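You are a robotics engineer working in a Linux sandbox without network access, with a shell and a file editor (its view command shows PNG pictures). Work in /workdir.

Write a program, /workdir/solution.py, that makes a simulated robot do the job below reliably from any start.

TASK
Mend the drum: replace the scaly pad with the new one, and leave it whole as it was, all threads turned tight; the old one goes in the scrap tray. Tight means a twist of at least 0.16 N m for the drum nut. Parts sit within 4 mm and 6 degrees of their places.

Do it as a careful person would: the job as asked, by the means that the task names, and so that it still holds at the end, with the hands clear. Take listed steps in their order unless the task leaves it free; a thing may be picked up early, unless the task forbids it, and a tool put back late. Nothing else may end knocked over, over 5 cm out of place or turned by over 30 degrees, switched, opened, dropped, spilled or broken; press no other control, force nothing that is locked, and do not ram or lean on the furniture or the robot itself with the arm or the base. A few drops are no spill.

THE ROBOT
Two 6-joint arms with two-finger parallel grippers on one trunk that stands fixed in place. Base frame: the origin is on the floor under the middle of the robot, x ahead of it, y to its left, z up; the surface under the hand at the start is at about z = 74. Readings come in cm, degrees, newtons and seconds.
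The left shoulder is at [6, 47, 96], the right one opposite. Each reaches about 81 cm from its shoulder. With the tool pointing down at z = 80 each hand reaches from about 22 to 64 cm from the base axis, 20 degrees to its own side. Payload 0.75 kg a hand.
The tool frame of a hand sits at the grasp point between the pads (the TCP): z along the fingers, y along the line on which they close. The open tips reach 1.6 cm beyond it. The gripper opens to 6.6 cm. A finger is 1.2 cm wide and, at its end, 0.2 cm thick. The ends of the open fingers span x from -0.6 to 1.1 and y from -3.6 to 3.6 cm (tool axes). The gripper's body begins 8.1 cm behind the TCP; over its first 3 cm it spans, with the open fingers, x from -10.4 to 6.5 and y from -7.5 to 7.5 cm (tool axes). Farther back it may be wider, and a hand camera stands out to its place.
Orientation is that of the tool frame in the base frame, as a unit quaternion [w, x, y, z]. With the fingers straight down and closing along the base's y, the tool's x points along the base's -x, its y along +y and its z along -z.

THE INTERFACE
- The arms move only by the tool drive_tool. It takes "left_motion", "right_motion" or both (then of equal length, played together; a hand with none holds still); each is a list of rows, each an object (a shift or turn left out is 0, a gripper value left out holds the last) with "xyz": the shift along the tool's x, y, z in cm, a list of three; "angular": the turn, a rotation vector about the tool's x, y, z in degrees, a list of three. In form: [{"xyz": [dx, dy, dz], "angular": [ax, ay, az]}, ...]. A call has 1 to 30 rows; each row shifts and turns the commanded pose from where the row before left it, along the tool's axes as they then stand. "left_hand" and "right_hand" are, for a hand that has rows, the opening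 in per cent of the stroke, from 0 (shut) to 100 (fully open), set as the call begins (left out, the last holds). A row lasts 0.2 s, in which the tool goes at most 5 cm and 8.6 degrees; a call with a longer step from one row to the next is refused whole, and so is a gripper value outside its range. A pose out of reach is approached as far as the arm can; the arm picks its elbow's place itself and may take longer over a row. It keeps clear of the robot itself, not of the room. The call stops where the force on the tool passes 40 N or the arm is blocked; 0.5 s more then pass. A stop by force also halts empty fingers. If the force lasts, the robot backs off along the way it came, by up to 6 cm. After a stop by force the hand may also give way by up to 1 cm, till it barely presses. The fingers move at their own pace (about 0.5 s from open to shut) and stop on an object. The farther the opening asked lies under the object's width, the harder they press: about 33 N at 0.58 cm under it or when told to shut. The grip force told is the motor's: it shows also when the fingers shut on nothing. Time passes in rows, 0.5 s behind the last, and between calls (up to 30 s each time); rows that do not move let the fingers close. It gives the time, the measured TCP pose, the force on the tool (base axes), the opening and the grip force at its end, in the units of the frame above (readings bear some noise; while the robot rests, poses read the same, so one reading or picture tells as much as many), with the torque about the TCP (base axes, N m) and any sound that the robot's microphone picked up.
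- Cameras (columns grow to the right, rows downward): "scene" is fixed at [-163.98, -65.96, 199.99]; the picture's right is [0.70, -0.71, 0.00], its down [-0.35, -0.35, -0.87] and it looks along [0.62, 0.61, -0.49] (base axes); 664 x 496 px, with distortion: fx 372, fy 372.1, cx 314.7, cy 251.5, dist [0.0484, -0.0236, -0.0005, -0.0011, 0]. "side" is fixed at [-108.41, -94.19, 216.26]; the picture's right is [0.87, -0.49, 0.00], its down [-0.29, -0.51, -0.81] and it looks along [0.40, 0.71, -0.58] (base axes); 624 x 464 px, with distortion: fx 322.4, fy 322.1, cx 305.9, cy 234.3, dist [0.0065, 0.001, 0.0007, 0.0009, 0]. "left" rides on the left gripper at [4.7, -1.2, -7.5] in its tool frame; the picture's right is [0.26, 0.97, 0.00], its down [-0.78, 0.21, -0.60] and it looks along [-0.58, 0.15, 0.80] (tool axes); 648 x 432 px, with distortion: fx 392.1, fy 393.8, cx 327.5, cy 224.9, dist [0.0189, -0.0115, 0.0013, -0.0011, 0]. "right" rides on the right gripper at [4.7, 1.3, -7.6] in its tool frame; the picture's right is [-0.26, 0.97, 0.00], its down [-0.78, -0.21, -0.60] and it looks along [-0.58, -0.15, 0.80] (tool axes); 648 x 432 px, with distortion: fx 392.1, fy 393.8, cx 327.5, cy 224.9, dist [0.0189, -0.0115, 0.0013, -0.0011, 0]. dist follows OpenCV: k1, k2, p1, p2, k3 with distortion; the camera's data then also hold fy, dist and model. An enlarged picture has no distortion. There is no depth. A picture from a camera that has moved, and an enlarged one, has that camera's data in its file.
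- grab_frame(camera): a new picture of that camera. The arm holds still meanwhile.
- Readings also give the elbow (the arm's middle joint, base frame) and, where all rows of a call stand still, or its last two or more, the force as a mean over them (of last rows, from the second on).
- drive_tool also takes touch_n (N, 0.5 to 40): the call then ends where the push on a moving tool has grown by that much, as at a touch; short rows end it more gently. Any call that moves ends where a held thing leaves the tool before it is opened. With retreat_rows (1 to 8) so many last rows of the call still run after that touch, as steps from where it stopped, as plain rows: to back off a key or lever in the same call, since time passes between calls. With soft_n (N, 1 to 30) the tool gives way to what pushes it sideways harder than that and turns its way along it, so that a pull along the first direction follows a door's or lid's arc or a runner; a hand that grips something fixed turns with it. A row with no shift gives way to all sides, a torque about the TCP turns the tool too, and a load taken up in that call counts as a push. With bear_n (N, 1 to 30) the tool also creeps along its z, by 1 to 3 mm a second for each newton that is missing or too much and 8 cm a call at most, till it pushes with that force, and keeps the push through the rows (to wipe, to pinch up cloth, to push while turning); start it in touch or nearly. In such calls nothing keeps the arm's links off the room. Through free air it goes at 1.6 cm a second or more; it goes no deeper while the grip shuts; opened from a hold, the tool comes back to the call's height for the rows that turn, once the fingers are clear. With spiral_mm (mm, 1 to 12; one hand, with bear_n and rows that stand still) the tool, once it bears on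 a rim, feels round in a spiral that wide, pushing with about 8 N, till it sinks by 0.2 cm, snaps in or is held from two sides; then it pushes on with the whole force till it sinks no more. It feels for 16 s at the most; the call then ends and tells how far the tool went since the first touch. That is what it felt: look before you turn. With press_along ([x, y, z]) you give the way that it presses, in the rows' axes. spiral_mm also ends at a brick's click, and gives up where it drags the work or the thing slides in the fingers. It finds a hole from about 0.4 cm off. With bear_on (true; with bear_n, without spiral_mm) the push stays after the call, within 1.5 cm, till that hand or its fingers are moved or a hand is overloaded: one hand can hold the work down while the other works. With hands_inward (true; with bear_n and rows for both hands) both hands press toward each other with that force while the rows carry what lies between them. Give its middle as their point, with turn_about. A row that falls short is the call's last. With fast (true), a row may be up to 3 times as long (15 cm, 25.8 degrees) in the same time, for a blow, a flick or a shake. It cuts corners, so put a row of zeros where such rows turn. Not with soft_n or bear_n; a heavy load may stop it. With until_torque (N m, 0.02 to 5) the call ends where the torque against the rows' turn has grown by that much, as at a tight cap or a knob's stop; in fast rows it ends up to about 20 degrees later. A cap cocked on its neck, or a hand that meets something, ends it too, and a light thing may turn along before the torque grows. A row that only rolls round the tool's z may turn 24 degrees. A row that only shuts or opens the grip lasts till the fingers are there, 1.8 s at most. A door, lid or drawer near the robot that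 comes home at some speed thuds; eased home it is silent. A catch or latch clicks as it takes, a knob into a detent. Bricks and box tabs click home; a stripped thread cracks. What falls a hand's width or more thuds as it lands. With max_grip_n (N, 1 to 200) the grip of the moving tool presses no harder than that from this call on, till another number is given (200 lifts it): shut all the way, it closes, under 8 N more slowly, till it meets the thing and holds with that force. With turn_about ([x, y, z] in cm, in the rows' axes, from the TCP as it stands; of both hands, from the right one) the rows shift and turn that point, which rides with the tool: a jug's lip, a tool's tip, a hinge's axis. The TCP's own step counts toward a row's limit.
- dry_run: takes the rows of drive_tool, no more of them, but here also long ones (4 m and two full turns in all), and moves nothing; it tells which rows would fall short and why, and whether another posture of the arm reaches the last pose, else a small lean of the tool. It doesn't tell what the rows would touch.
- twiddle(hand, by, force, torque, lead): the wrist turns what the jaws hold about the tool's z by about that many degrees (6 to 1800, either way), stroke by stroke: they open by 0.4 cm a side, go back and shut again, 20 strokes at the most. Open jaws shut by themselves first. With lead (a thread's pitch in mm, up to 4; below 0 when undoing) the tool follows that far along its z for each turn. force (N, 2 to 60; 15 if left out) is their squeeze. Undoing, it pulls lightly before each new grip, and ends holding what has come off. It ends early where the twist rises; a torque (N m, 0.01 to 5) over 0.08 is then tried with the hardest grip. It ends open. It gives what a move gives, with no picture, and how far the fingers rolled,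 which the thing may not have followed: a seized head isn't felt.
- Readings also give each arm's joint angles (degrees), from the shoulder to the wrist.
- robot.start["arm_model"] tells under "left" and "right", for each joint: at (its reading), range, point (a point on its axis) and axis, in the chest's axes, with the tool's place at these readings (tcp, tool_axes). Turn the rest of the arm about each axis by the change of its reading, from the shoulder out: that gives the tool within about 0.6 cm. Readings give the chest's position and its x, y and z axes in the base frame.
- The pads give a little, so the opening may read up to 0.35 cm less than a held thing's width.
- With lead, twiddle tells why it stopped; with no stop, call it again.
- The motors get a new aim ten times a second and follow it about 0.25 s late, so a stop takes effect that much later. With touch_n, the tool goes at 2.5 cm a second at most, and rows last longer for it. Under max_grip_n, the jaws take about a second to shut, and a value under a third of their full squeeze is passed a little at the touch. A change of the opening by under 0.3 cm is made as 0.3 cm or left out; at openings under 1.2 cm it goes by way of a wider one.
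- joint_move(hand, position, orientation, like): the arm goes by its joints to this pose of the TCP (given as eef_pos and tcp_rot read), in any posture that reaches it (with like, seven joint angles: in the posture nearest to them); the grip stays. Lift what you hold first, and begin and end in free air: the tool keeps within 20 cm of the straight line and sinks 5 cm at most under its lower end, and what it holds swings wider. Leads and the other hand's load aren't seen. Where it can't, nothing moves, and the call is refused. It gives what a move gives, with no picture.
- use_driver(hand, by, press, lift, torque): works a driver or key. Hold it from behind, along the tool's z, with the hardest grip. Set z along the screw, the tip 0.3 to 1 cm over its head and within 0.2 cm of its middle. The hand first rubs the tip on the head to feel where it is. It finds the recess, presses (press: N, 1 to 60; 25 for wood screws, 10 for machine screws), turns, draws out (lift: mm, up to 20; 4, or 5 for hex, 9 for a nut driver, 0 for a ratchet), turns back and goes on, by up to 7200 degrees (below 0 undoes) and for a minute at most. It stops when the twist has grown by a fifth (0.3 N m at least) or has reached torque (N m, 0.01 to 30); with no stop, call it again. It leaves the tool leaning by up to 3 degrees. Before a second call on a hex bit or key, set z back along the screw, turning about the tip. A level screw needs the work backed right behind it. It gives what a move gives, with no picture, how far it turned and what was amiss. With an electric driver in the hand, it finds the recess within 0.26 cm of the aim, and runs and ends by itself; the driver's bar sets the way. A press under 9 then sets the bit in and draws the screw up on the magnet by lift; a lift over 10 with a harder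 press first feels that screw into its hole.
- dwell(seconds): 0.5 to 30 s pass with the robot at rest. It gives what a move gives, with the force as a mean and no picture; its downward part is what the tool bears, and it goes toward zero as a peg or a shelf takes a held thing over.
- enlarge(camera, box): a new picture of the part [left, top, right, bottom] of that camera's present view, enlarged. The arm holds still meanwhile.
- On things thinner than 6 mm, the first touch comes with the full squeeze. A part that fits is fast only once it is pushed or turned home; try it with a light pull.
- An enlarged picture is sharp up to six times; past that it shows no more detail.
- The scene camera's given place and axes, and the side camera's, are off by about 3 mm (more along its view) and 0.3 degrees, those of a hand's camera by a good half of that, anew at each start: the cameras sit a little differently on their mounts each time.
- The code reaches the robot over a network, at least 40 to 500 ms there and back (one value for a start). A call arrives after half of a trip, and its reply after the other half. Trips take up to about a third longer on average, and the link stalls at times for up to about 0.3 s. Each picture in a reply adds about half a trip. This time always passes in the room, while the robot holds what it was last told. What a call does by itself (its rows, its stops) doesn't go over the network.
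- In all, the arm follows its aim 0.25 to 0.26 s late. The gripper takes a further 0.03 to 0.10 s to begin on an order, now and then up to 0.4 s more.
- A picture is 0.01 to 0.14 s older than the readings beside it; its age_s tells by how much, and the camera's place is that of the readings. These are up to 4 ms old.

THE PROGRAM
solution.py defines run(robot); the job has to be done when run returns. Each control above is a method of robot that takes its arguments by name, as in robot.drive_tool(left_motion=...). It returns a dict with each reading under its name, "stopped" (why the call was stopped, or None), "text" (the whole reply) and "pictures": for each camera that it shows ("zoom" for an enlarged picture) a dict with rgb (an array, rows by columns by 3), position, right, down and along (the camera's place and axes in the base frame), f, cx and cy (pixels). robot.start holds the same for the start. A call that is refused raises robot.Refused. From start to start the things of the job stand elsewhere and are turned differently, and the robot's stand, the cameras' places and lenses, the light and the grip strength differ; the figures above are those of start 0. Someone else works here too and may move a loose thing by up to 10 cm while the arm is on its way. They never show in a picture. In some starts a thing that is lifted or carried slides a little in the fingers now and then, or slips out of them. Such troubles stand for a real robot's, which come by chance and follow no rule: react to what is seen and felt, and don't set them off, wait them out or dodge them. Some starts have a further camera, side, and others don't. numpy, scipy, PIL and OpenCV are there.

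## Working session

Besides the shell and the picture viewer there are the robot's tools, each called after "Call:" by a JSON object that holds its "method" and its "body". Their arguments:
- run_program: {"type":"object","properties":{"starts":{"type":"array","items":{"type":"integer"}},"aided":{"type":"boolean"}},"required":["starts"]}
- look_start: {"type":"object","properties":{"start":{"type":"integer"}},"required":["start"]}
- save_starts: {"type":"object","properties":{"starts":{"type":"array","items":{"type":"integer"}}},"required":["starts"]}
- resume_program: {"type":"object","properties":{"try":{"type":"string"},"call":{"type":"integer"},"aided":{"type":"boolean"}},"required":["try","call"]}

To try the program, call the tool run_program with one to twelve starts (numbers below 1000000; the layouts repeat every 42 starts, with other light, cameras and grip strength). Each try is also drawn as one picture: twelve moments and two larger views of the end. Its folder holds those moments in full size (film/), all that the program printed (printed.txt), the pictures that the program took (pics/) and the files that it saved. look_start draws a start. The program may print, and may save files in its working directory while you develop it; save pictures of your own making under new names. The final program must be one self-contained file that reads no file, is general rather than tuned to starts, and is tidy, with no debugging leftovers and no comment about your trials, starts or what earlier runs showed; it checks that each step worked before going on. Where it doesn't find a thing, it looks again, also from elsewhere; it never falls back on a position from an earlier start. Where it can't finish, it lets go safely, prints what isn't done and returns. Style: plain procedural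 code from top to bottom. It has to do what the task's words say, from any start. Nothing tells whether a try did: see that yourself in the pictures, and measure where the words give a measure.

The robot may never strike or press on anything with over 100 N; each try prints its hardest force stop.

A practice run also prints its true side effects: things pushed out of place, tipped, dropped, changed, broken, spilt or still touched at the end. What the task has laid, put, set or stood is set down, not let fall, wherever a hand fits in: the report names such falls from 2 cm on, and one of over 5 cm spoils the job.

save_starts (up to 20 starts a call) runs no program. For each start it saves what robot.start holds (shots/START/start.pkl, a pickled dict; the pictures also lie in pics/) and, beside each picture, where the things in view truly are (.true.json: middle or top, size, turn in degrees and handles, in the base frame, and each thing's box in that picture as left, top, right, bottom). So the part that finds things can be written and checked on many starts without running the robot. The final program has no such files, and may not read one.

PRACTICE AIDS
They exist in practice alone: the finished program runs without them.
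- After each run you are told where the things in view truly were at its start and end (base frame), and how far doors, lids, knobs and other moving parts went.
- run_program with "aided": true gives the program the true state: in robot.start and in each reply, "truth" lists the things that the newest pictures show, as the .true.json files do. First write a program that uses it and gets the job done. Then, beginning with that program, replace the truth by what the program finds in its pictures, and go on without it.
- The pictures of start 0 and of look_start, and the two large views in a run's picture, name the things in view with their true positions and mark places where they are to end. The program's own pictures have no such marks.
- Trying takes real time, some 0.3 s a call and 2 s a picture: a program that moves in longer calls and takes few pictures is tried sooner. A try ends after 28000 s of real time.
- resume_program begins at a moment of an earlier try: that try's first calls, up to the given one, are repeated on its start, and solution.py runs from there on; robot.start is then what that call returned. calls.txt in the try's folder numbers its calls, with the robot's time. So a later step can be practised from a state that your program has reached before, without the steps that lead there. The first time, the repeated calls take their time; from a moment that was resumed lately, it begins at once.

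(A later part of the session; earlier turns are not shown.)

Call:
{"method": "run_program", "body": {"starts": [33,34,35,36,37,38,39,142,143,144,145,146], "aided": true}}

```text
start 33: the program ran to its end; ended at 1088 s after 711 calls; force stops 0; side effects: none; picture: runs/042_start33/film.png
truly, at the start (base frame, cm): new pad middle [36.3, 15.1, 81.2], turned 105.0 degrees; end wheel middle [36.5, -6.0, 90.0], turned -90.0 degrees; thrust collar middle [36.5, -6.0, 91.9], turned -90.0 degrees; drum nut middle [36.5, -6.0, 93.1], turned -90.0 degrees; axle bush middle [36.5, -6.0, 95.0], turned -90.0 degrees; scaly pad middle [36.5, -6.0, 83.4], turned -90.0 degrees; scrap top [36.0, -32.5, 75.6], turned -90.0 degrees; drum cage middle [36.5, -6.0, 85.5], turned -90.0 degrees; drum kit board middle [32.0, -6.0, 75.5], turned -90.0 degrees; scrap tray middle [36.0, -32.5, 76.9], turned -90.0 degrees
truly, at the end (base frame, cm): new pad middle [36.4, -6.0, 83.4], turned 95.0 degrees; end wheel middle [36.5, -6.0, 90.0], turned -93.0 degrees; thrust collar middle [36.5, -6.0, 91.9], turned -119.0 degrees; drum nut middle [36.5, -6.0, 93.1], turned 37.0 degrees; axle bush middle [36.5, -6.0, 95.0], turned -83.0 degrees; scaly pad middle [35.9, -32.6, 81.6], turned -91.0 degrees; scrap top [36.0, -32.5, 75.6], turned -90.0 degrees; scrap tray middle [36.0, -32.5, 76.9], turned -90.0 degrees; drum leaflet middle [66.4, -29.9, 87.3], turned -80.0 degrees; drum cage middle [36.5, -6.0, 85.5], turned -92.0 degrees
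Mishap: the thrust collar slipped out of the fingers
The drum is mended.
calls 711 clock 1088.2 cpu 21

start 34: the program ran to its end; ended at 896 s after 683 calls; force stops 0; side effects: none; picture: runs/042_start34/film.png
truly, at the start (base frame, cm): new pad middle [43.8, 23.7, 81.2], turned 56.0 degrees; end wheel middle [36.5, -1.0, 90.0], turned -90.0 degrees; thrust collar middle [36.5, -1.0, 91.9], turned -90.0 degrees; drum nut middle [36.5, -1.0, 93.1], turned -90.0 degrees; scaly pad middle [36.5, -1.0, 83.4], turned -90.0 degrees; scrap top [36.0, -27.5, 75.6], turned -90.0 degrees; drum cage middle [36.5, -1.0, 85.5], turned -90.0 degrees; drum kit board middle [32.0, -1.0, 75.5], turned -90.0 degrees; scrap tray middle [36.0, -27.5, 76.9], turned -90.0 degrees
truly, at the end (base frame, cm): new pad middle [36.4, -1.0, 83.4], turned 54.0 degrees; end wheel middle [36.5, -1.0, 90.0], turned -90.0 degrees; drum nut middle [36.5, -1.0, 93.1], turned 17.0 degrees; scaly pad middle [36.4, -27.4, 81.6], turned -89.0 degrees; scrap top [36.0, -27.5, 75.6], turned -90.0 degrees; scrap tray middle [36.0, -27.5, 76.9], turned -90.0 degrees; drum leaflet middle [64.2, -31.5, 87.3], turned -98.0 degrees
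The drum is mended.
calls 683 clock 895.7 cpu 13

start 35: the program ran to its end; ended at 750 s after 427 calls; force stops 0; side effects: none; picture: runs/042_start35/film.png
truly, at the start (base frame, cm): new pad middle [33.9, 37.5, 81.2], turned 37.0 degrees; end wheel middle [36.5, 9.0, 90.0], turned -90.0 degrees; thrust collar middle [36.5, 9.0, 91.9], turned -90.0 degrees; drum nut middle [36.5, 9.0, 93.1], turned -90.0 degrees; scaly pad middle [36.5, 9.0, 83.4], turned -90.0 degrees; scrap top [36.0, -17.5, 75.6], turned -90.0 degrees; drum cage middle [36.5, 9.0, 85.5], turned -90.0 degrees; scrap tray middle [36.0, -17.5, 76.9], turned -90.0 degrees; drum kit board middle [32.0, 9.0, 75.5], turned -90.0 degrees
truly, at the end (base frame, cm): new pad middle [35.7, 22.6, 82.2], turned 26.0 degrees; end wheel middle [47.3, 62.6, 75.4], turned -13.0 degrees; scaly pad middle [36.0, -17.5, 81.6], turned -86.0 degrees; scrap top [36.0, -17.5, 75.6], turned -90.0 degrees; drum cage middle [36.5, 9.0, 85.5], turned -89.0 degrees; drum kit board middle [32.0, 9.0, 75.5], turned -90.0 degrees; scrap tray middle [36.0, -17.5, 76.9], turned -90.0 degrees
Mishap: the new pad slipped out of the fingers
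Mishap: the new pad was not found
Mishap: the new pad was not found
Mishap: the new pad was not found
Mishap: the new pad was not found
Stopped, as the new pad was not found.
Not done: fit the new pad; put back the end wheel; put back the thrust collar; put back the drum nut; tighten the drum nut; put back the axle bush
calls 427 clock 749.7 cpu 51

start 36: the program ran to its end; ended at 970 s after 739 calls; force stops 0; side effects: none; picture: runs/042_start36/film.png
truly, at the start (base frame, cm): new pad middle [37.0, 29.6, 81.2], turned 82.0 degrees; end wheel middle [36.5, -1.0, 90.0], turned -90.0 degrees; drum nut middle [36.5, -1.0, 93.1], turned -90.0 degrees; scaly pad middle [36.5, -1.0, 83.4], turned -90.0 degrees; scrap top [36.0, -27.5, 75.6], turned -90.0 degrees; drum cage middle [36.5, -1.0, 85.5], turned -90.0 degrees; drum kit board middle [32.0, -1.0, 75.5], turned -90.0 degrees; scrap tray middle [36.0, -27.5, 76.9], turned -90.0 degrees
truly, at the end (base frame, cm): new pad middle [36.4, -1.1, 83.4], turned 80.0 degrees; end wheel middle [36.5, -1.0, 90.0], turned -96.0 degrees; drum nut middle [36.5, -1.0, 93.1], turned 169.0 degrees; axle bush middle [25.5, -47.3, 74.9], turned -59.0 degrees; scaly pad middle [35.8, -28.5, 81.6], turned -87.0 degrees; scrap top [36.0, -27.5, 75.6], turned -90.0 degrees; scrap tray middle [36.0, -27.5, 76.9], turned -90.0 degrees
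Mishap: the axle bush slipped out of the fingers
Mishap: the axle bush lies where it cannot be gripped
Mishap: the axle bush lies where it cannot be gripped
Mishap: the axle bush lies where it cannot be gripped
Mishap: the axle bush lies where it cannot be gripped
Stopped, as the axle bush lies where it cannot be gripped.
Not done: put back the axle bush
calls 739 clock 969.9 cpu 20

start 37: the program ran to its end; ended at 910 s after 711 calls; force stops 0; side effects: none; picture: runs/042_start37/film.png
truly, at the start (base frame, cm): new pad middle [51.4, 28.7, 81.2], turned -165.0 degrees; end wheel middle [41.5, 4.0, 90.0], turned -90.0 degrees; drum nut middle [41.5, 4.0, 93.1], turned -90.0 degrees; axle bush middle [41.5, 4.0, 95.0], turned -90.0 degrees; scaly pad middle [41.5, 4.0, 83.4], turned -90.0 degrees; scrap top [41.0, -22.5, 75.6], turned -90.0 degrees; drum cage middle [41.5, 4.0, 85.5], turned -90.0 degrees; drum kit board middle [37.0, 4.0, 75.5], turned -90.0 degrees; scrap tray middle [41.0, -22.5, 76.9], turned -90.0 degrees
truly, at the end (base frame, cm): new pad middle [41.5, 3.9, 83.4], turned -169.0 degrees; end wheel middle [41.6, 4.0, 90.0], turned -89.0 degrees; thrust collar middle [41.5, 4.0, 91.9], turned -67.0 degrees; drum nut middle [41.5, 4.0, 93.1], turned -34.0 degrees; axle bush middle [41.5, 4.0, 95.0], turned -94.0 degrees; scaly pad middle [41.3, -23.1, 81.6], turned -89.0 degrees; scrap top [41.0, -22.5, 75.6], turned -90.0 degrees; scrap tray middle [41.0, -22.5, 76.9], turned -90.0 degrees; drum cage middle [41.5, 4.0, 85.5], turned -92.0 degrees
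Mishap: the thrust collar slipped out of the fingers
The drum is mended.
calls 711 clock 909.7 cpu 16

start 38: the program ran to its end; ended at 875 s after 661 calls; force stops 0; side effects: none; picture: runs/042_start38/film.png
truly, at the start (base frame, cm): new pad middle [36.5, 14.0, 81.2], turned -132.0 degrees; end wheel middle [36.5, -6.0, 90.0], turned -90.0 degrees; drum nut middle [36.5, -6.0, 93.1], turned -90.0 degrees; axle bush middle [36.5, -6.0, 95.0], turned -90.0 degrees; scaly pad middle [36.5, -6.0, 83.4], turned -90.0 degrees; scrap top [36.0, -32.5, 75.6], turned -90.0 degrees; drum cage middle [36.5, -6.0, 85.5], turned -90.0 degrees; scrap tray middle [36.0, -32.5, 76.9], turned -90.0 degrees; drum kit board middle [32.0, -6.0, 75.5], turned -90.0 degrees; drum leaflet middle [68.3, -33.5, 87.3], turned -104.0 degrees
truly, at the end (base frame, cm): new pad middle [36.5, -6.2, 83.4], turned -136.0 degrees; end wheel middle [36.5, -6.1, 90.0], turned -91.0 degrees; drum nut middle [36.5, -6.0, 93.1], turned 5.0 degrees; axle bush middle [36.5, -6.0, 95.0], turned -88.0 degrees; scaly pad middle [36.1, -32.3, 81.6], turned -89.0 degrees; scrap top [36.0, -32.5, 75.6], turned -90.0 degrees; scrap tray middle [36.0, -32.5, 76.9], turned -90.0 degrees; drum leaflet middle [68.3, -33.5, 87.3], turned -104.0 degrees; drum cage middle [36.5, -6.0, 85.5], turned -92.0 degrees
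The drum is mended.
calls 661 clock 874.5 cpu 18

start 39: the program ran to its end; ended at 1167 s after 800 calls; force stops 0; side effects: none; picture: runs/042_start39/film.png
truly, at the start (base frame, cm): new pad middle [37.9, 23.4, 81.2], turned 66.0 degrees; end wheel middle [36.5, 4.0, 90.0], turned -90.0 degrees; thrust collar middle [36.5, 4.0, 91.9], turned -90.0 degrees; drum nut middle [36.5, 4.0, 93.1], turned -90.0 degrees; axle bush middle [36.5, 4.0, 95.0], turned -90.0 degrees; scaly pad middle [36.5, 4.0, 83.4], turned -90.0 degrees; scrap top [36.0, -22.5, 75.6], turned -90.0 degrees; drum cage middle [36.5, 4.0, 85.5], turned -90.0 degrees; drum kit board middle [32.0, 4.0, 75.5], turned -90.0 degrees; scrap tray middle [36.0, -22.5, 76.9], turned -90.0 degrees
truly, at the end (base frame, cm): new pad middle [36.6, 3.9, 83.4], turned 69.0 degrees; end wheel middle [36.6, 4.0, 90.0], turned -88.0 degrees; thrust collar middle [36.6, 4.0, 91.9], turned -84.0 degrees; drum nut middle [36.5, 4.0, 93.1], turned 12.0 degrees; axle bush middle [36.5, 4.0, 95.0], turned -92.0 degrees; scaly pad middle [36.5, -23.1, 81.6], turned -86.0 degrees; scrap top [36.0, -22.5, 75.6], turned -90.0 degrees; drum leaflet middle [59.3, -30.4, 87.3], turned -90.0 degrees; scrap tray middle [36.0, -22.5, 76.9], turned -90.0 degrees; drum cage middle [36.5, 4.0, 85.5], turned -93.0 degrees
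Mishap: the new pad does not go onto the cage
The drum is mended.
calls 800 clock 1167.3 cpu 17

start 142: the program ran to its end; ended at 962 s after 734 calls; force stops 0; side effects: none; picture: runs/042_start142/film.png
truly, at the start (base frame, cm): new pad middle [39.0, 17.4, 81.2], turned -60.0 degrees; end wheel middle [36.5, -1.0, 90.0], turned -90.0 degrees; scaly pad middle [36.5, -1.0, 83.4], turned -90.0 degrees; scrap top [36.0, -27.5, 75.6], turned -90.0 degrees; drum cage middle [36.5, -1.0, 85.5], turned -90.0 degrees; drum kit board middle [32.0, -1.0, 75.5], turned -90.0 degrees; scrap tray middle [36.0, -27.5, 76.9], turned -90.0 degrees
truly, at the end (base frame, cm): new pad middle [36.5, -1.0, 83.4], turned -63.0 degrees; end wheel middle [36.5, -1.0, 90.0], turned -92.0 degrees; scaly pad middle [36.0, -28.0, 81.6], turned -88.0 degrees; scrap top [36.0, -27.5, 75.6], turned -90.0 degrees; scrap tray middle [36.0, -27.5, 76.9], turned -90.0 degrees; drum leaflet middle [66.1, -28.1, 87.3], turned -93.0 degrees
The drum is mended.
calls 734 clock 961.8 cpu 14

start 143: the program ran to its end; ended at 971 s after 715 calls; force stops 0; side effects: none; picture: runs/042_start143/film.png
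truly, at the start (base frame, cm): new pad middle [43.5, 27.9, 81.2], turned -29.0 degrees; end wheel middle [41.5, -6.0, 90.0], turned -90.0 degrees; thrust collar middle [41.5, -6.0, 91.9], turned -90.0 degrees; drum nut middle [41.5, -6.0, 93.1], turned -90.0 degrees; axle bush middle [41.5, -6.0, 95.0], turned -90.0 degrees; scaly pad middle [41.5, -6.0, 83.4], turned -90.0 degrees; scrap top [41.0, -32.5, 75.6], turned -90.0 degrees; drum cage middle [41.5, -6.0, 85.5], turned -90.0 degrees; drum kit board middle [37.0, -6.0, 75.5], turned -90.0 degrees; scrap tray middle [41.0, -32.5, 76.9], turned -90.0 degrees
truly, at the end (base frame, cm): new pad middle [41.5, -6.0, 83.4], turned -32.0 degrees; end wheel middle [41.6, -6.0, 90.0], turned -91.0 degrees; drum nut middle [41.5, -6.0, 93.1], turned 0.0 degrees; axle bush middle [41.5, -6.0, 95.0], turned -88.0 degrees; scaly pad middle [41.0, -32.4, 81.6], turned -88.0 degrees; scrap top [41.0, -32.5, 75.6], turned -90.0 degrees; scrap tray middle [41.0, -32.5, 76.9], turned -90.0 degrees; drum cage middle [41.5, -6.0, 85.5], turned -92.0 degrees
The drum is mended.
calls 715 clock 970.8 cpu 24

start 144: the program ran to its end; ended at 1021 s after 759 calls; force stops 0; side effects: none; picture: runs/042_start144/film.png
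truly, at the start (base frame, cm): new pad middle [42.1, 20.1, 81.2], turned -167.0 degrees; end wheel middle [41.5, 4.0, 90.0], turned -90.0 degrees; thrust collar middle [41.5, 4.0, 91.9], turned -90.0 degrees; drum nut middle [41.5, 4.0, 93.1], turned -90.0 degrees; axle bush middle [41.5, 4.0, 95.0], turned -90.0 degrees; scaly pad middle [41.5, 4.0, 83.4], turned -90.0 degrees; scrap top [41.0, -22.5, 75.6], turned -90.0 degrees; drum cage middle [41.5, 4.0, 85.5], turned -90.0 degrees; drum kit board middle [37.0, 4.0, 75.5], turned -90.0 degrees; scrap tray middle [41.0, -22.5, 76.9], turned -90.0 degrees
truly, at the end (base frame, cm): new pad middle [41.5, 3.9, 83.4], turned -170.0 degrees; end wheel middle [41.6, 4.0, 90.0], turned -89.0 degrees; drum nut middle [41.5, 4.0, 93.1], turned 37.0 degrees; axle bush middle [41.5, 4.0, 95.0], turned -90.0 degrees; scaly pad middle [41.1, -22.9, 81.6], turned -86.0 degrees; scrap top [41.0, -22.5, 75.6], turned -90.0 degrees; scrap tray middle [41.0, -22.5, 76.9], turned -90.0 degrees; drum leaflet middle [67.1, -18.5, 87.3], turned -85.0 degrees; drum cage middle [41.5, 4.0, 85.5], turned -92.0 degrees
The drum is mended.
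calls 759 clock 1021.0 cpu 15

start 145: the program ran to its end; ended at 1115 s after 762 calls; force stops 0; side effects: none; picture: runs/042_start145/film.png
truly, at the start (base frame, cm): new pad middle [36.6, 24.3, 81.2], turned 63.0 degrees; end wheel middle [41.5, 4.0, 90.0], turned -90.0 degrees; drum nut middle [41.5, 4.0, 93.1], turned -90.0 degrees; axle bush middle [41.5, 4.0, 95.0], turned -90.0 degrees; scaly pad middle [41.5, 4.0, 83.4], turned -90.0 degrees; scrap top [41.0, -22.5, 75.6], turned -90.0 degrees; drum cage middle [41.5, 4.0, 85.5], turned -90.0 degrees; drum kit board middle [37.0, 4.0, 75.5], turned -90.0 degrees; scrap tray middle [41.0, -22.5, 76.9], turned -90.0 degrees
truly, at the end (base frame, cm): new pad middle [41.4, 3.9, 83.4], turned 57.0 degrees; end wheel middle [41.4, 4.0, 90.0], turned -76.0 degrees; drum nut middle [41.5, 4.0, 93.1], turned 2.0 degrees; axle bush middle [41.5, 4.0, 95.0], turned -92.0 degrees; scaly pad middle [42.1, -21.7, 81.6], turned -91.0 degrees; scrap top [41.0, -22.5, 75.6], turned -90.0 degrees; scrap tray middle [41.0, -22.5, 76.9], turned -90.0 degrees; drum cage middle [41.5, 4.0, 85.5], turned -92.0 degrees
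Mishap: the end wheel slipped out of the fingers
Mishap: the end wheel slipped out of the fingers
The drum is mended.
calls 762 clock 1115.1 cpu 16

start 146: the program ran to its end; ended at 835 s after 651 calls; force stops 0; side effects: none; picture: runs/042_start146/film.png
truly, at the start (base frame, cm): new pad middle [50.2, 13.1, 81.2], turned -76.0 degrees; end wheel middle [41.5, -6.0, 90.0], turned -90.0 degrees; scaly pad middle [41.5, -6.0, 83.4], turned -90.0 degrees; scrap top [41.0, -32.5, 75.6], turned -90.0 degrees; drum cage middle [41.5, -6.0, 85.5], turned -90.0 degrees; drum kit board middle [37.0, -6.0, 75.5], turned -90.0 degrees; scrap tray middle [41.0, -32.5, 76.9], turned -90.0 degrees
truly, at the end (base frame, cm): new pad middle [41.4, -6.0, 83.4], turned -79.0 degrees; end wheel middle [41.5, -6.0, 90.0], turned -91.0 degrees; scaly pad middle [41.0, -32.9, 81.6], turned -88.0 degrees; scrap top [41.0, -32.5, 75.6], turned -90.0 degrees; scrap tray middle [41.0, -32.5, 76.9], turned -90.0 degrees; drum cage middle [41.5, -6.0, 85.5], turned -93.0 degrees
The drum is mended.
calls 651 clock 835.4 cpu 13
```

```bash
cd /workdir && wc -l src/*.py && cat src/a_head.py src/b_arm.py
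```

```text
   90 src/a_head.py
  276 src/b_arm.py
  312 src/c_eye.py
   74 src/d_calib.py
   80 src/e_survey.py
  222 src/f_parts.py
  134 src/g_fallen.py
  163 src/h_fasten.py
  129 src/i_pads.py
  135 src/j_job.py
 1615 total
"""Mend the drum: take off bush, nut, collar and wheel, change the pad, and build it up again.

Lengths are in cm, angles in degrees. The arms read their joints some degrees wrong, so each
arm is first calibrated on the drum's wheel, and every part is measured by a hand camera right
before it is gripped or put in place.
"""
from types import SimpleNamespace

import cv2
import numpy as np
from scipy.ndimage import gaussian_filter1d
from scipy.optimize import least_squares
from scipy.spatial.transform import Rotation

UP = np.array([0., 0., 1.])
UPRIGHT = np.eye(3)
TABLE = 74.0
BOARD = TABLE + 1.2
CAGE_TOP = TABLE + 13.2
PIN_TOP = TABLE + 21.6
CARRY = TABLE + 28
STAND = (19.5, TABLE + 15.5)
STROKE = 6.6
PITCH = 10
PINCH = np.array([.25, 0, 1.2])
TOUCH = 2.2
THREAD = .125
NUT_RUN = .8
TIGHT = .17

# Parts as stacks of cylinders (radius, from, to), measured from their foot. "rings" are further
# edges (x, y, radius, height), "face" is the round face to search for (radius, height), "tint"
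# is ln(red/green), ln(blue/green), and "seat" is the foot's height on the drum.
HOLES = [(2.6 * np.cos(a), 2.6 * np.sin(a), .79, 1.2) for a in np.radians(np.arange(0, 360, 60))]
WHEEL = SimpleNamespace(name='end wheel', solids=[(6.8, .8, 1.2), (1.2, 1.2, 2.8)], rings=HOLES + [(0, 0, 1.2, 2.8)],
                        face=(6.8, 1.2), bore=3.5, tint=(-.14, .08), seat=TABLE + 14.6, width=2.25, pinch=2.1, mouth=.8, catch=.3)
COLLAR = SimpleNamespace(name='thrust collar', solids=[(1.1, 0, 1.)], rings=[(0, 0, 1.1, 1.), (0, 0, .55, 1.)],
                         face=(1.1, 1.), bore=.5, tint=(.85, -.36), seat=TABLE + 17.4, width=2.05, pinch=.75, mouth=0, catch=.25)
NUT = SimpleNamespace(name='drum nut', solids=[(.8, 0, .3), (1.47, .3, 1.4)],
                      rings=[(0, 0, 1.47, 1.4), (0, 0, .43, 1.4), (0, 0, .8, 0)],
                      face=(1.47, 1.4), bore=.45, tint=(.25, -.87), seat=TABLE + 18.4, width=2.78, pinch=.85, mouth=0, catch=.17)
BUSH = SimpleNamespace(name='axle bush', solids=[(.85, 0, 1.73)], rings=[(0, 0, .85, 1.73)],
                       face=(.85, 1.73), bore=0, tint=(.03, -.08), seat=TABLE + 20.05, width=1.6, pinch=1., mouth=0, catch=.14)
PAD = SimpleNamespace(name='new pad', solids=[(6.2, .2, 11.8)], rings=[(0, 0, 6.2, 11.8), (0, 0, 4.27, 11.8)],
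                      face=(6.2, 11.8), bore=4.4, tint=(-.42, .18), seat=TABLE + 3.4)
OLD_PAD = SimpleNamespace(**dict(vars(PAD), name='scaly pad', tint=(.06, -.15)))
ORDER = [WHEEL, COLLAR, NUT, BUSH]
TRAY_TINT = (.97, -.13)
TABLE_TINT = (-.07, -.02)

# How far a part may be from where it is expected: three shifts and three turns, as fit() takes them.
UNKNOWN = (3, 3, 2, 5, 5, 10)
ON_TABLE = (1, 1, .3, 1, 1, 10)
ON_DRUM = (1, 1, .5, 2, 2, 10)
IN_HAND = (.3, .08, .2, .15, .15, 10)
ON_AXLE = (.05, .08, .3, .3, .3, 10)
COCKED = (4, 4, 4, 20, 20, 10)

# The order in which places round about an aim are tried.
ROUND_ABOUT = np.array([(x, y, 0) for x, y in (
    (0, 0), (1, 0), (-1, 0), (0, 1), (0, -1), (0, 0), (2, 0), (-2, 0), (1.4, 1.2), (-1.4, -1.2),
    (1.4, -1.2), (-1.4, 1.2), (0, 2), (0, -2), (3, 0), (-3, 0))])

# Shares of a fitted outline that must lie on edges.
FAIR, GOOD = .55, .8

# The camera's place and the edges of the open fingers (outer edge, tip, inner edge) on the right hand.
MOUNT = np.array([4.7, 1.25, -7.55])
FINGERS = np.array([[[1.081, -4.433, 0], [.885, -3.267, 1.551], [-.138, -3.267, 1.551], [-1.381, -3.741, -1]],
                    [[1.137, 4.249, 0], [.919, 3.289, 1.552], [-.127, 3.278, 1.551], [-1.478, 3.692, -1]]])

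# Points on the outside of a hand, in its tool frame: fingers, rail, camera, motor and wrist.
HAND = np.array([(x, side * y, z) for side in (-1, 1) for x, y, z in (
    (.4, 2.5, 1), (.4, 3.5, -3), (2, 7.5, -8), (-2, 7.5, -8), (6.5, 3, -7), (-6, 4, -9.5), (-10.4, 4, -9.5),
    (-10.4, 0, -9.5), (4, 3, -14), (0, 4, -14))])

# How far each joint trails its command, held back by friction.
SLACK = np.array([.3, .7, .5, .15, .05, .3])
JOINTS = [0, 1, 3, 4, 5, 6]

link = SimpleNamespace(robot=None, now=None, heard='')


class Trouble(Exception):
    """A step did not work."""


class OutOfReach(Trouble):
    """The arm fell short of a pose without meeting anything."""


# ---------------------------------------------------------------- kinematics

def turn(vector):
    return cv2.Rodrigues(np.radians(np.asarray(vector, float)))[0]


def turn_vector(matrix):
    return Rotation.from_matrix(matrix).as_rotvec(degrees=True)


def heading(angle):
    return np.array([np.cos(np.radians(angle)), np.sin(np.radians(angle)), 0])


def at_height(point, z):
    return np.array([point[0], point[1], z], float)


def new_arm(name, start):
    model = start['arm_model'][name]
    chest = np.array(start['chest position'], float)
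    axes = np.array(model['axis'], float)[JOINTS]
    points = np.array(model['point'], float)[JOINTS] + chest
    arm = SimpleNamespace(
        name=name, side=1 if name == 'left' else -1, at=np.array(model['at'], float)[JOINTS],
        limits=np.array(model['range'], float)[JOINTS], axes=axes / np.linalg.norm(axes, axis=1)[:, None],
        points=points, shoulder=points[1], tcp=np.array(model['tcp']) + chest,
        frame=Rotation.from_matrix(np.array(model['tool_axes']).T).as_matrix(),
        offset=np.zeros(6), lag=np.zeros(6), sightings=[], drum=None, drum_axes=UPRIGHT, holds=None)
    return arm


def forward(arm, q):
    """Tool position, tool axes and Jacobian (per degree) at the joint angles q."""
    rot, shift, axes, points = np.eye(3), np.zeros(3), [], []
    for axis, point, angle in zip(arm.axes, arm.points, q - arm.at):
        axes.append(rot @ axis)
        points.append(rot @ point + shift)
        step = turn(axis * angle)
        shift = shift + rot @ (point - step @ point)
        rot = rot @ step
    p = rot @ arm.tcp + shift
    return p, rot @ arm.frame, np.vstack([np.radians(np.cross(axes, p - np.array(points)).T), np.array(axes).T])


def read_pose(arm):
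    w, x, y, z = link.now[arm.name + '_tcp_rot']
    return np.array(link.now[arm.name + '_eef_pos'], float), Rotation.from_quat([x, y, z, w]).as_matrix()


def joints(arm):
    """The joint readings, refined by the more finely given tool position."""
    q = np.array(link.now[arm.name + '_joint angles'], float)[JOINTS]
    p, rot = read_pose(arm)
    p0, rot0, jacobian = forward(arm, q)
    weight = np.array([100, 100, 100, 24, 24, 24.])
    miss = np.r_[p - p0, turn_vector(rot @ rot0.T)]
    return q + np.linalg.lstsq(np.vstack([jacobian * weight[:, None], 28 * np.eye(6)]),
                               np.r_[miss * weight, np.zeros(6)], rcond=None)[0]


def pose(arm):
    """Where the tool truly is, as far as the calibration tells."""
    return forward(arm, joints(arm) + arm.offset)[:2]


def held_foot(arm):
    p, rot = pose(arm)
    return p + rot @ arm.holds.p


def inverse(arm, p, rot, q):
    """Joint readings, near q, at which the tool truly has the given pose."""
    for _ in range(60):
        p0, rot0, jacobian = forward(arm, q + arm.offset)
        miss = np.r_[p - p0, turn_vector(rot @ rot0.T)]
        if np.abs(miss).max() < 1e-3:
            break
        step = np.linalg.solve(jacobian.T @ jacobian + 1e-5 * np.eye(6), jacobian.T @ miss)
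        q = np.clip(q + step * min(1, 15 / np.abs(step).max()), arm.limits[:, 0] + 3, arm.limits[:, 1] - 3)
    return q


def bearing(arm, point):
    return np.degrees(np.arctan2(point[1] - arm.shoulder[1], point[0] - arm.shoulder[0]))


def pointing(yaw, pitch):
    """Tool axes for fingers that point down, raised by pitch toward the direction yaw."""
    return turn([0, 0, yaw]) @ turn([0, -pitch, 0]) @ np.diag([-1., 1., -1.])


def stretch(arm, p, rot):
    """Distance from the shoulder to the wrist."""
    return np.linalg.norm(p - 20 * rot[:, 2] - arm.shoulder)


# ---------------------------------------------------------------- motion

def drive(arm, rows, opening=None, **options):
    """Play the rows. False if the arm was stopped or fell short."""
    if opening is not None:
        options[arm.name + '_hand'] = float(np.clip(100 * opening / STROKE, 0, 100))
    for first in range(0, len(rows), 30):
        try:
            link.now = link.robot.drive_tool(**{arm.name + '_motion': rows[first:first + 30]}, **options)
        except link.robot.Refused as refusal:
            raise Trouble('a move was refused: %s' % refusal)
        text, stopped = link.now['text'], link.now['stopped']
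        link.heard += ''.join(line for line in text.splitlines() if line.startswith('heard'))
        if stopped:
            arm.lag = np.zeros(6)
        if arm.holds and (link.now[arm.name + '_opening'] < arm.holds.least or 'left the tool' in (stopped or '')):
            part = arm.holds.part
            part.place, part.fallen, arm.holds = held_foot(arm), True, None
            raise Trouble('the %s slipped out of the fingers' % part.name)
        if stopped or 'out of reach' in text:
            return False
    return True


def rows_between(arm, q0, q1, step):
    """Rows that lead on a straight line from the pose at q0 to the pose at q1."""
    (p0, rot, _), (p1, rot1, _) = forward(arm, q0), forward(arm, q1)
    twist = turn_vector(rot.T @ rot1)
    count = int(max(1, np.ceil(np.linalg.norm(p1 - p0) / step), np.ceil(np.linalg.norm(twist) / min(8.4, 5 * step))))
    rows = []
    for _ in range(count):
        rows.append({'xyz': (rot.T @ (p1 - p0) / count).tolist(), 'angular': (twist / count).tolist()})
        rot = rot @ turn(twist / count)
    return rows


def path(arm, q, p, rot, step):
    """Joint readings along the straight way from the pose at q to the given pose."""
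    p0, rot0, _ = forward(arm, q + arm.offset)
    twist = turn_vector(rot @ rot0.T)
    count = int(max(1, np.ceil(np.linalg.norm(p - p0) / step), np.ceil(np.linalg.norm(twist) / 7)))
    way = [q]
    for share in np.arange(1, count + 1) / count:
        way.append(inverse(arm, p0 + share * (p - p0), turn(share * twist) @ rot0, way[-1]))
    return way[1:]


def can_go(arm, poses):
    """Whether the arm gets through these poses within its joints' ranges and with its wrist bent."""
    if not all(24 < stretch(arm, p, rot) < 57.5 for p, rot in poses):
        return False
    q = joints(arm)
    for p, rot in poses:
        way = np.array(path(arm, q, p, rot, 3.))
        if (way < arm.limits[:, 0] + 6).any() or (way > arm.limits[:, 1] - 6).any() or way[:, 4].min() < 8:
            return False
        q = way[-1]
    return True


def travel(arm, p, rot, step=3., **options):
    """One straight move, with the joints' lag allowed for; it ends within some millimetres."""
    q, rows = joints(arm), []
    for after in path(arm, q, p, rot, step):
        lag = np.clip(arm.lag + 6 * (after - q), -SLACK, SLACK)
        rows += rows_between(arm, q + arm.lag, after + lag, 1.6 * step)
        q, arm.lag = after, lag
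    return drive(arm, rows, **options)


def nudge(arm, change, first=np.zeros(6), **options):
    """Change the joints' commands a little, the part "first" ahead of the rest, and keep track of their lag."""
    q = joints(arm)
    rows = rows_between(arm, q, q + first, 1.6) if np.abs(first).max() > .25 else []
    rows += rows_between(arm, q + first * bool(rows), q + change, .6)
    done = drive(arm, rows + [{}], **options)
    moved = joints(arm) - q
    if done:
        arm.lag = np.where(np.abs(moved) > .15, SLACK * np.sign(moved), np.clip(arm.lag + change - moved, -SLACK, SLACK))
    return done, moved


def settle(arm, p, rot, across=.05, along=.12, tries=14, **options):
    """Bring the tool to a nearby pose, moving as few joints as will do. False if it didn't get there."""
    weight = np.array([50, 50, 20, 1.7, 1.7, 1.7])
    for attempt in range(tries + 1):
        p0, rot0, jacobian = forward(arm, joints(arm) + arm.offset)
        miss = np.r_[p - p0, turn_vector(rot @ rot0.T)]
        if np.hypot(*miss[:2]) < across and abs(miss[2]) < along and np.linalg.norm(miss[3:]) < 1.3:
            return True
        if attempt == tries:
            break
        best = np.inf
        for choice in np.ndindex(2, 2, 2, 2):
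            used = np.flatnonzero(choice[:3] + (1, 1) + choice[3:])
            system = np.vstack([jacobian[:, used] * weight[:, None], .3 * np.eye(len(used))])
            wish = np.r_[miss * weight, np.zeros(len(used))]
            x = np.linalg.lstsq(system, wish, rcond=None)[0]
            cost = ((system @ x - wish) ** 2).sum() + .7 * len(used)
            if cost < best:
                best, need = cost, np.zeros(6)
                need[used] = x
        take_up = np.where(need != 0, .9 * SLACK * np.sign(need) - arm.lag, -.3 * arm.lag)
        done, moved = nudge(arm, .9 * need + take_up, take_up, **options)
        if not done:
            break
        stuck = (np.abs(need) > .1) & (np.abs(moved) < .1)
        arm.lag -= stuck * np.sign(need) * SLACK * .25
    return False


def grip(arm, opening, force=200):
    drive(arm, [{}] * 3, opening, max_grip_n=force)
    return link.now[arm.name + '_opening']


def load(arm):
    """The torque (N m) with which the shoulder's lifting joint is pushed up."""
    column = forward(arm, joints(arm))[2][:, 1]
    wrench = np.r_[np.degrees(link.now[arm.name + '_ft_force']) / 100, link.now[arm.name + '_wrist_torque']]
    return column @ wrench * np.sign(column[2])


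def heave(arm, angle):
    """Raise (or lower) the arm by its lifting joint alone, which keeps the tool from straying sideways."""
    change = np.zeros(6)
    change[1] = angle * np.sign(forward(arm, joints(arm))[2][2, 1])
    return nudge(arm, change)[0]


def dive(arm, depth, limit=TOUCH):
    """Sink in small steps. True if the tool got that deep, False if it met something before."""
    bottom = pose(arm)[0][2] - depth
    for _ in range(30):
        if not heave(arm, -.3) or load(arm) > limit:
            break
        if pose(arm)[0][2] < bottom:
            return True
    return False


def ease(arm, rise=0.):
    """Take the pressure off whatever the tool bears on, and rise by so much."""
    top = pose(arm)[0][2] + rise
    for _ in range(20):
        if load(arm) < .3 * TOUCH and (not rise or pose(arm)[0][2] > top):
            break
        heave(arm, .5)


def reach(arm, p, rot, step=3., **options):
    """Travel to a pose; it is trouble if the arm doesn't get there."""
    for _ in range(2):
        travel(arm, p, rot, step, **options)
        there, axes = pose(arm)
        if np.linalg.norm(there - p) < 1.6 and np.linalg.norm(turn_vector(axes @ rot.T)) < 7:
            return
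        if link.now['stopped']:
            raise Trouble('the %s arm was stopped on its way to %s' % (arm.name, np.round(p)))
    raise OutOfReach('the %s arm could not get to %s' % (arm.name, np.round(p)))


def go_over(arm, p, rot, **options):
    """Go to a pose by way of a height that clears the drum."""
    here, axes = pose(arm)
    far = np.linalg.norm((p - here)[:2]) > 12
    height = max(CARRY if far else min(here[2], p[2]), p[2] if p[2] < CARRY else CARRY)
    if here[2] < height - 1.5:
        reach(arm, at_height(here, height), axes)
    if p[2] < height - 1.5:
        reach(arm, at_height(p, height), rot)
    reach(arm, p, rot, **options)


def rest(arm):
    yaw = -20 * arm.side
    go_over(arm, at_height(arm.shoulder + 32 * heading(yaw), TABLE + 36), pointing(yaw, 0), opening=STROKE)
```

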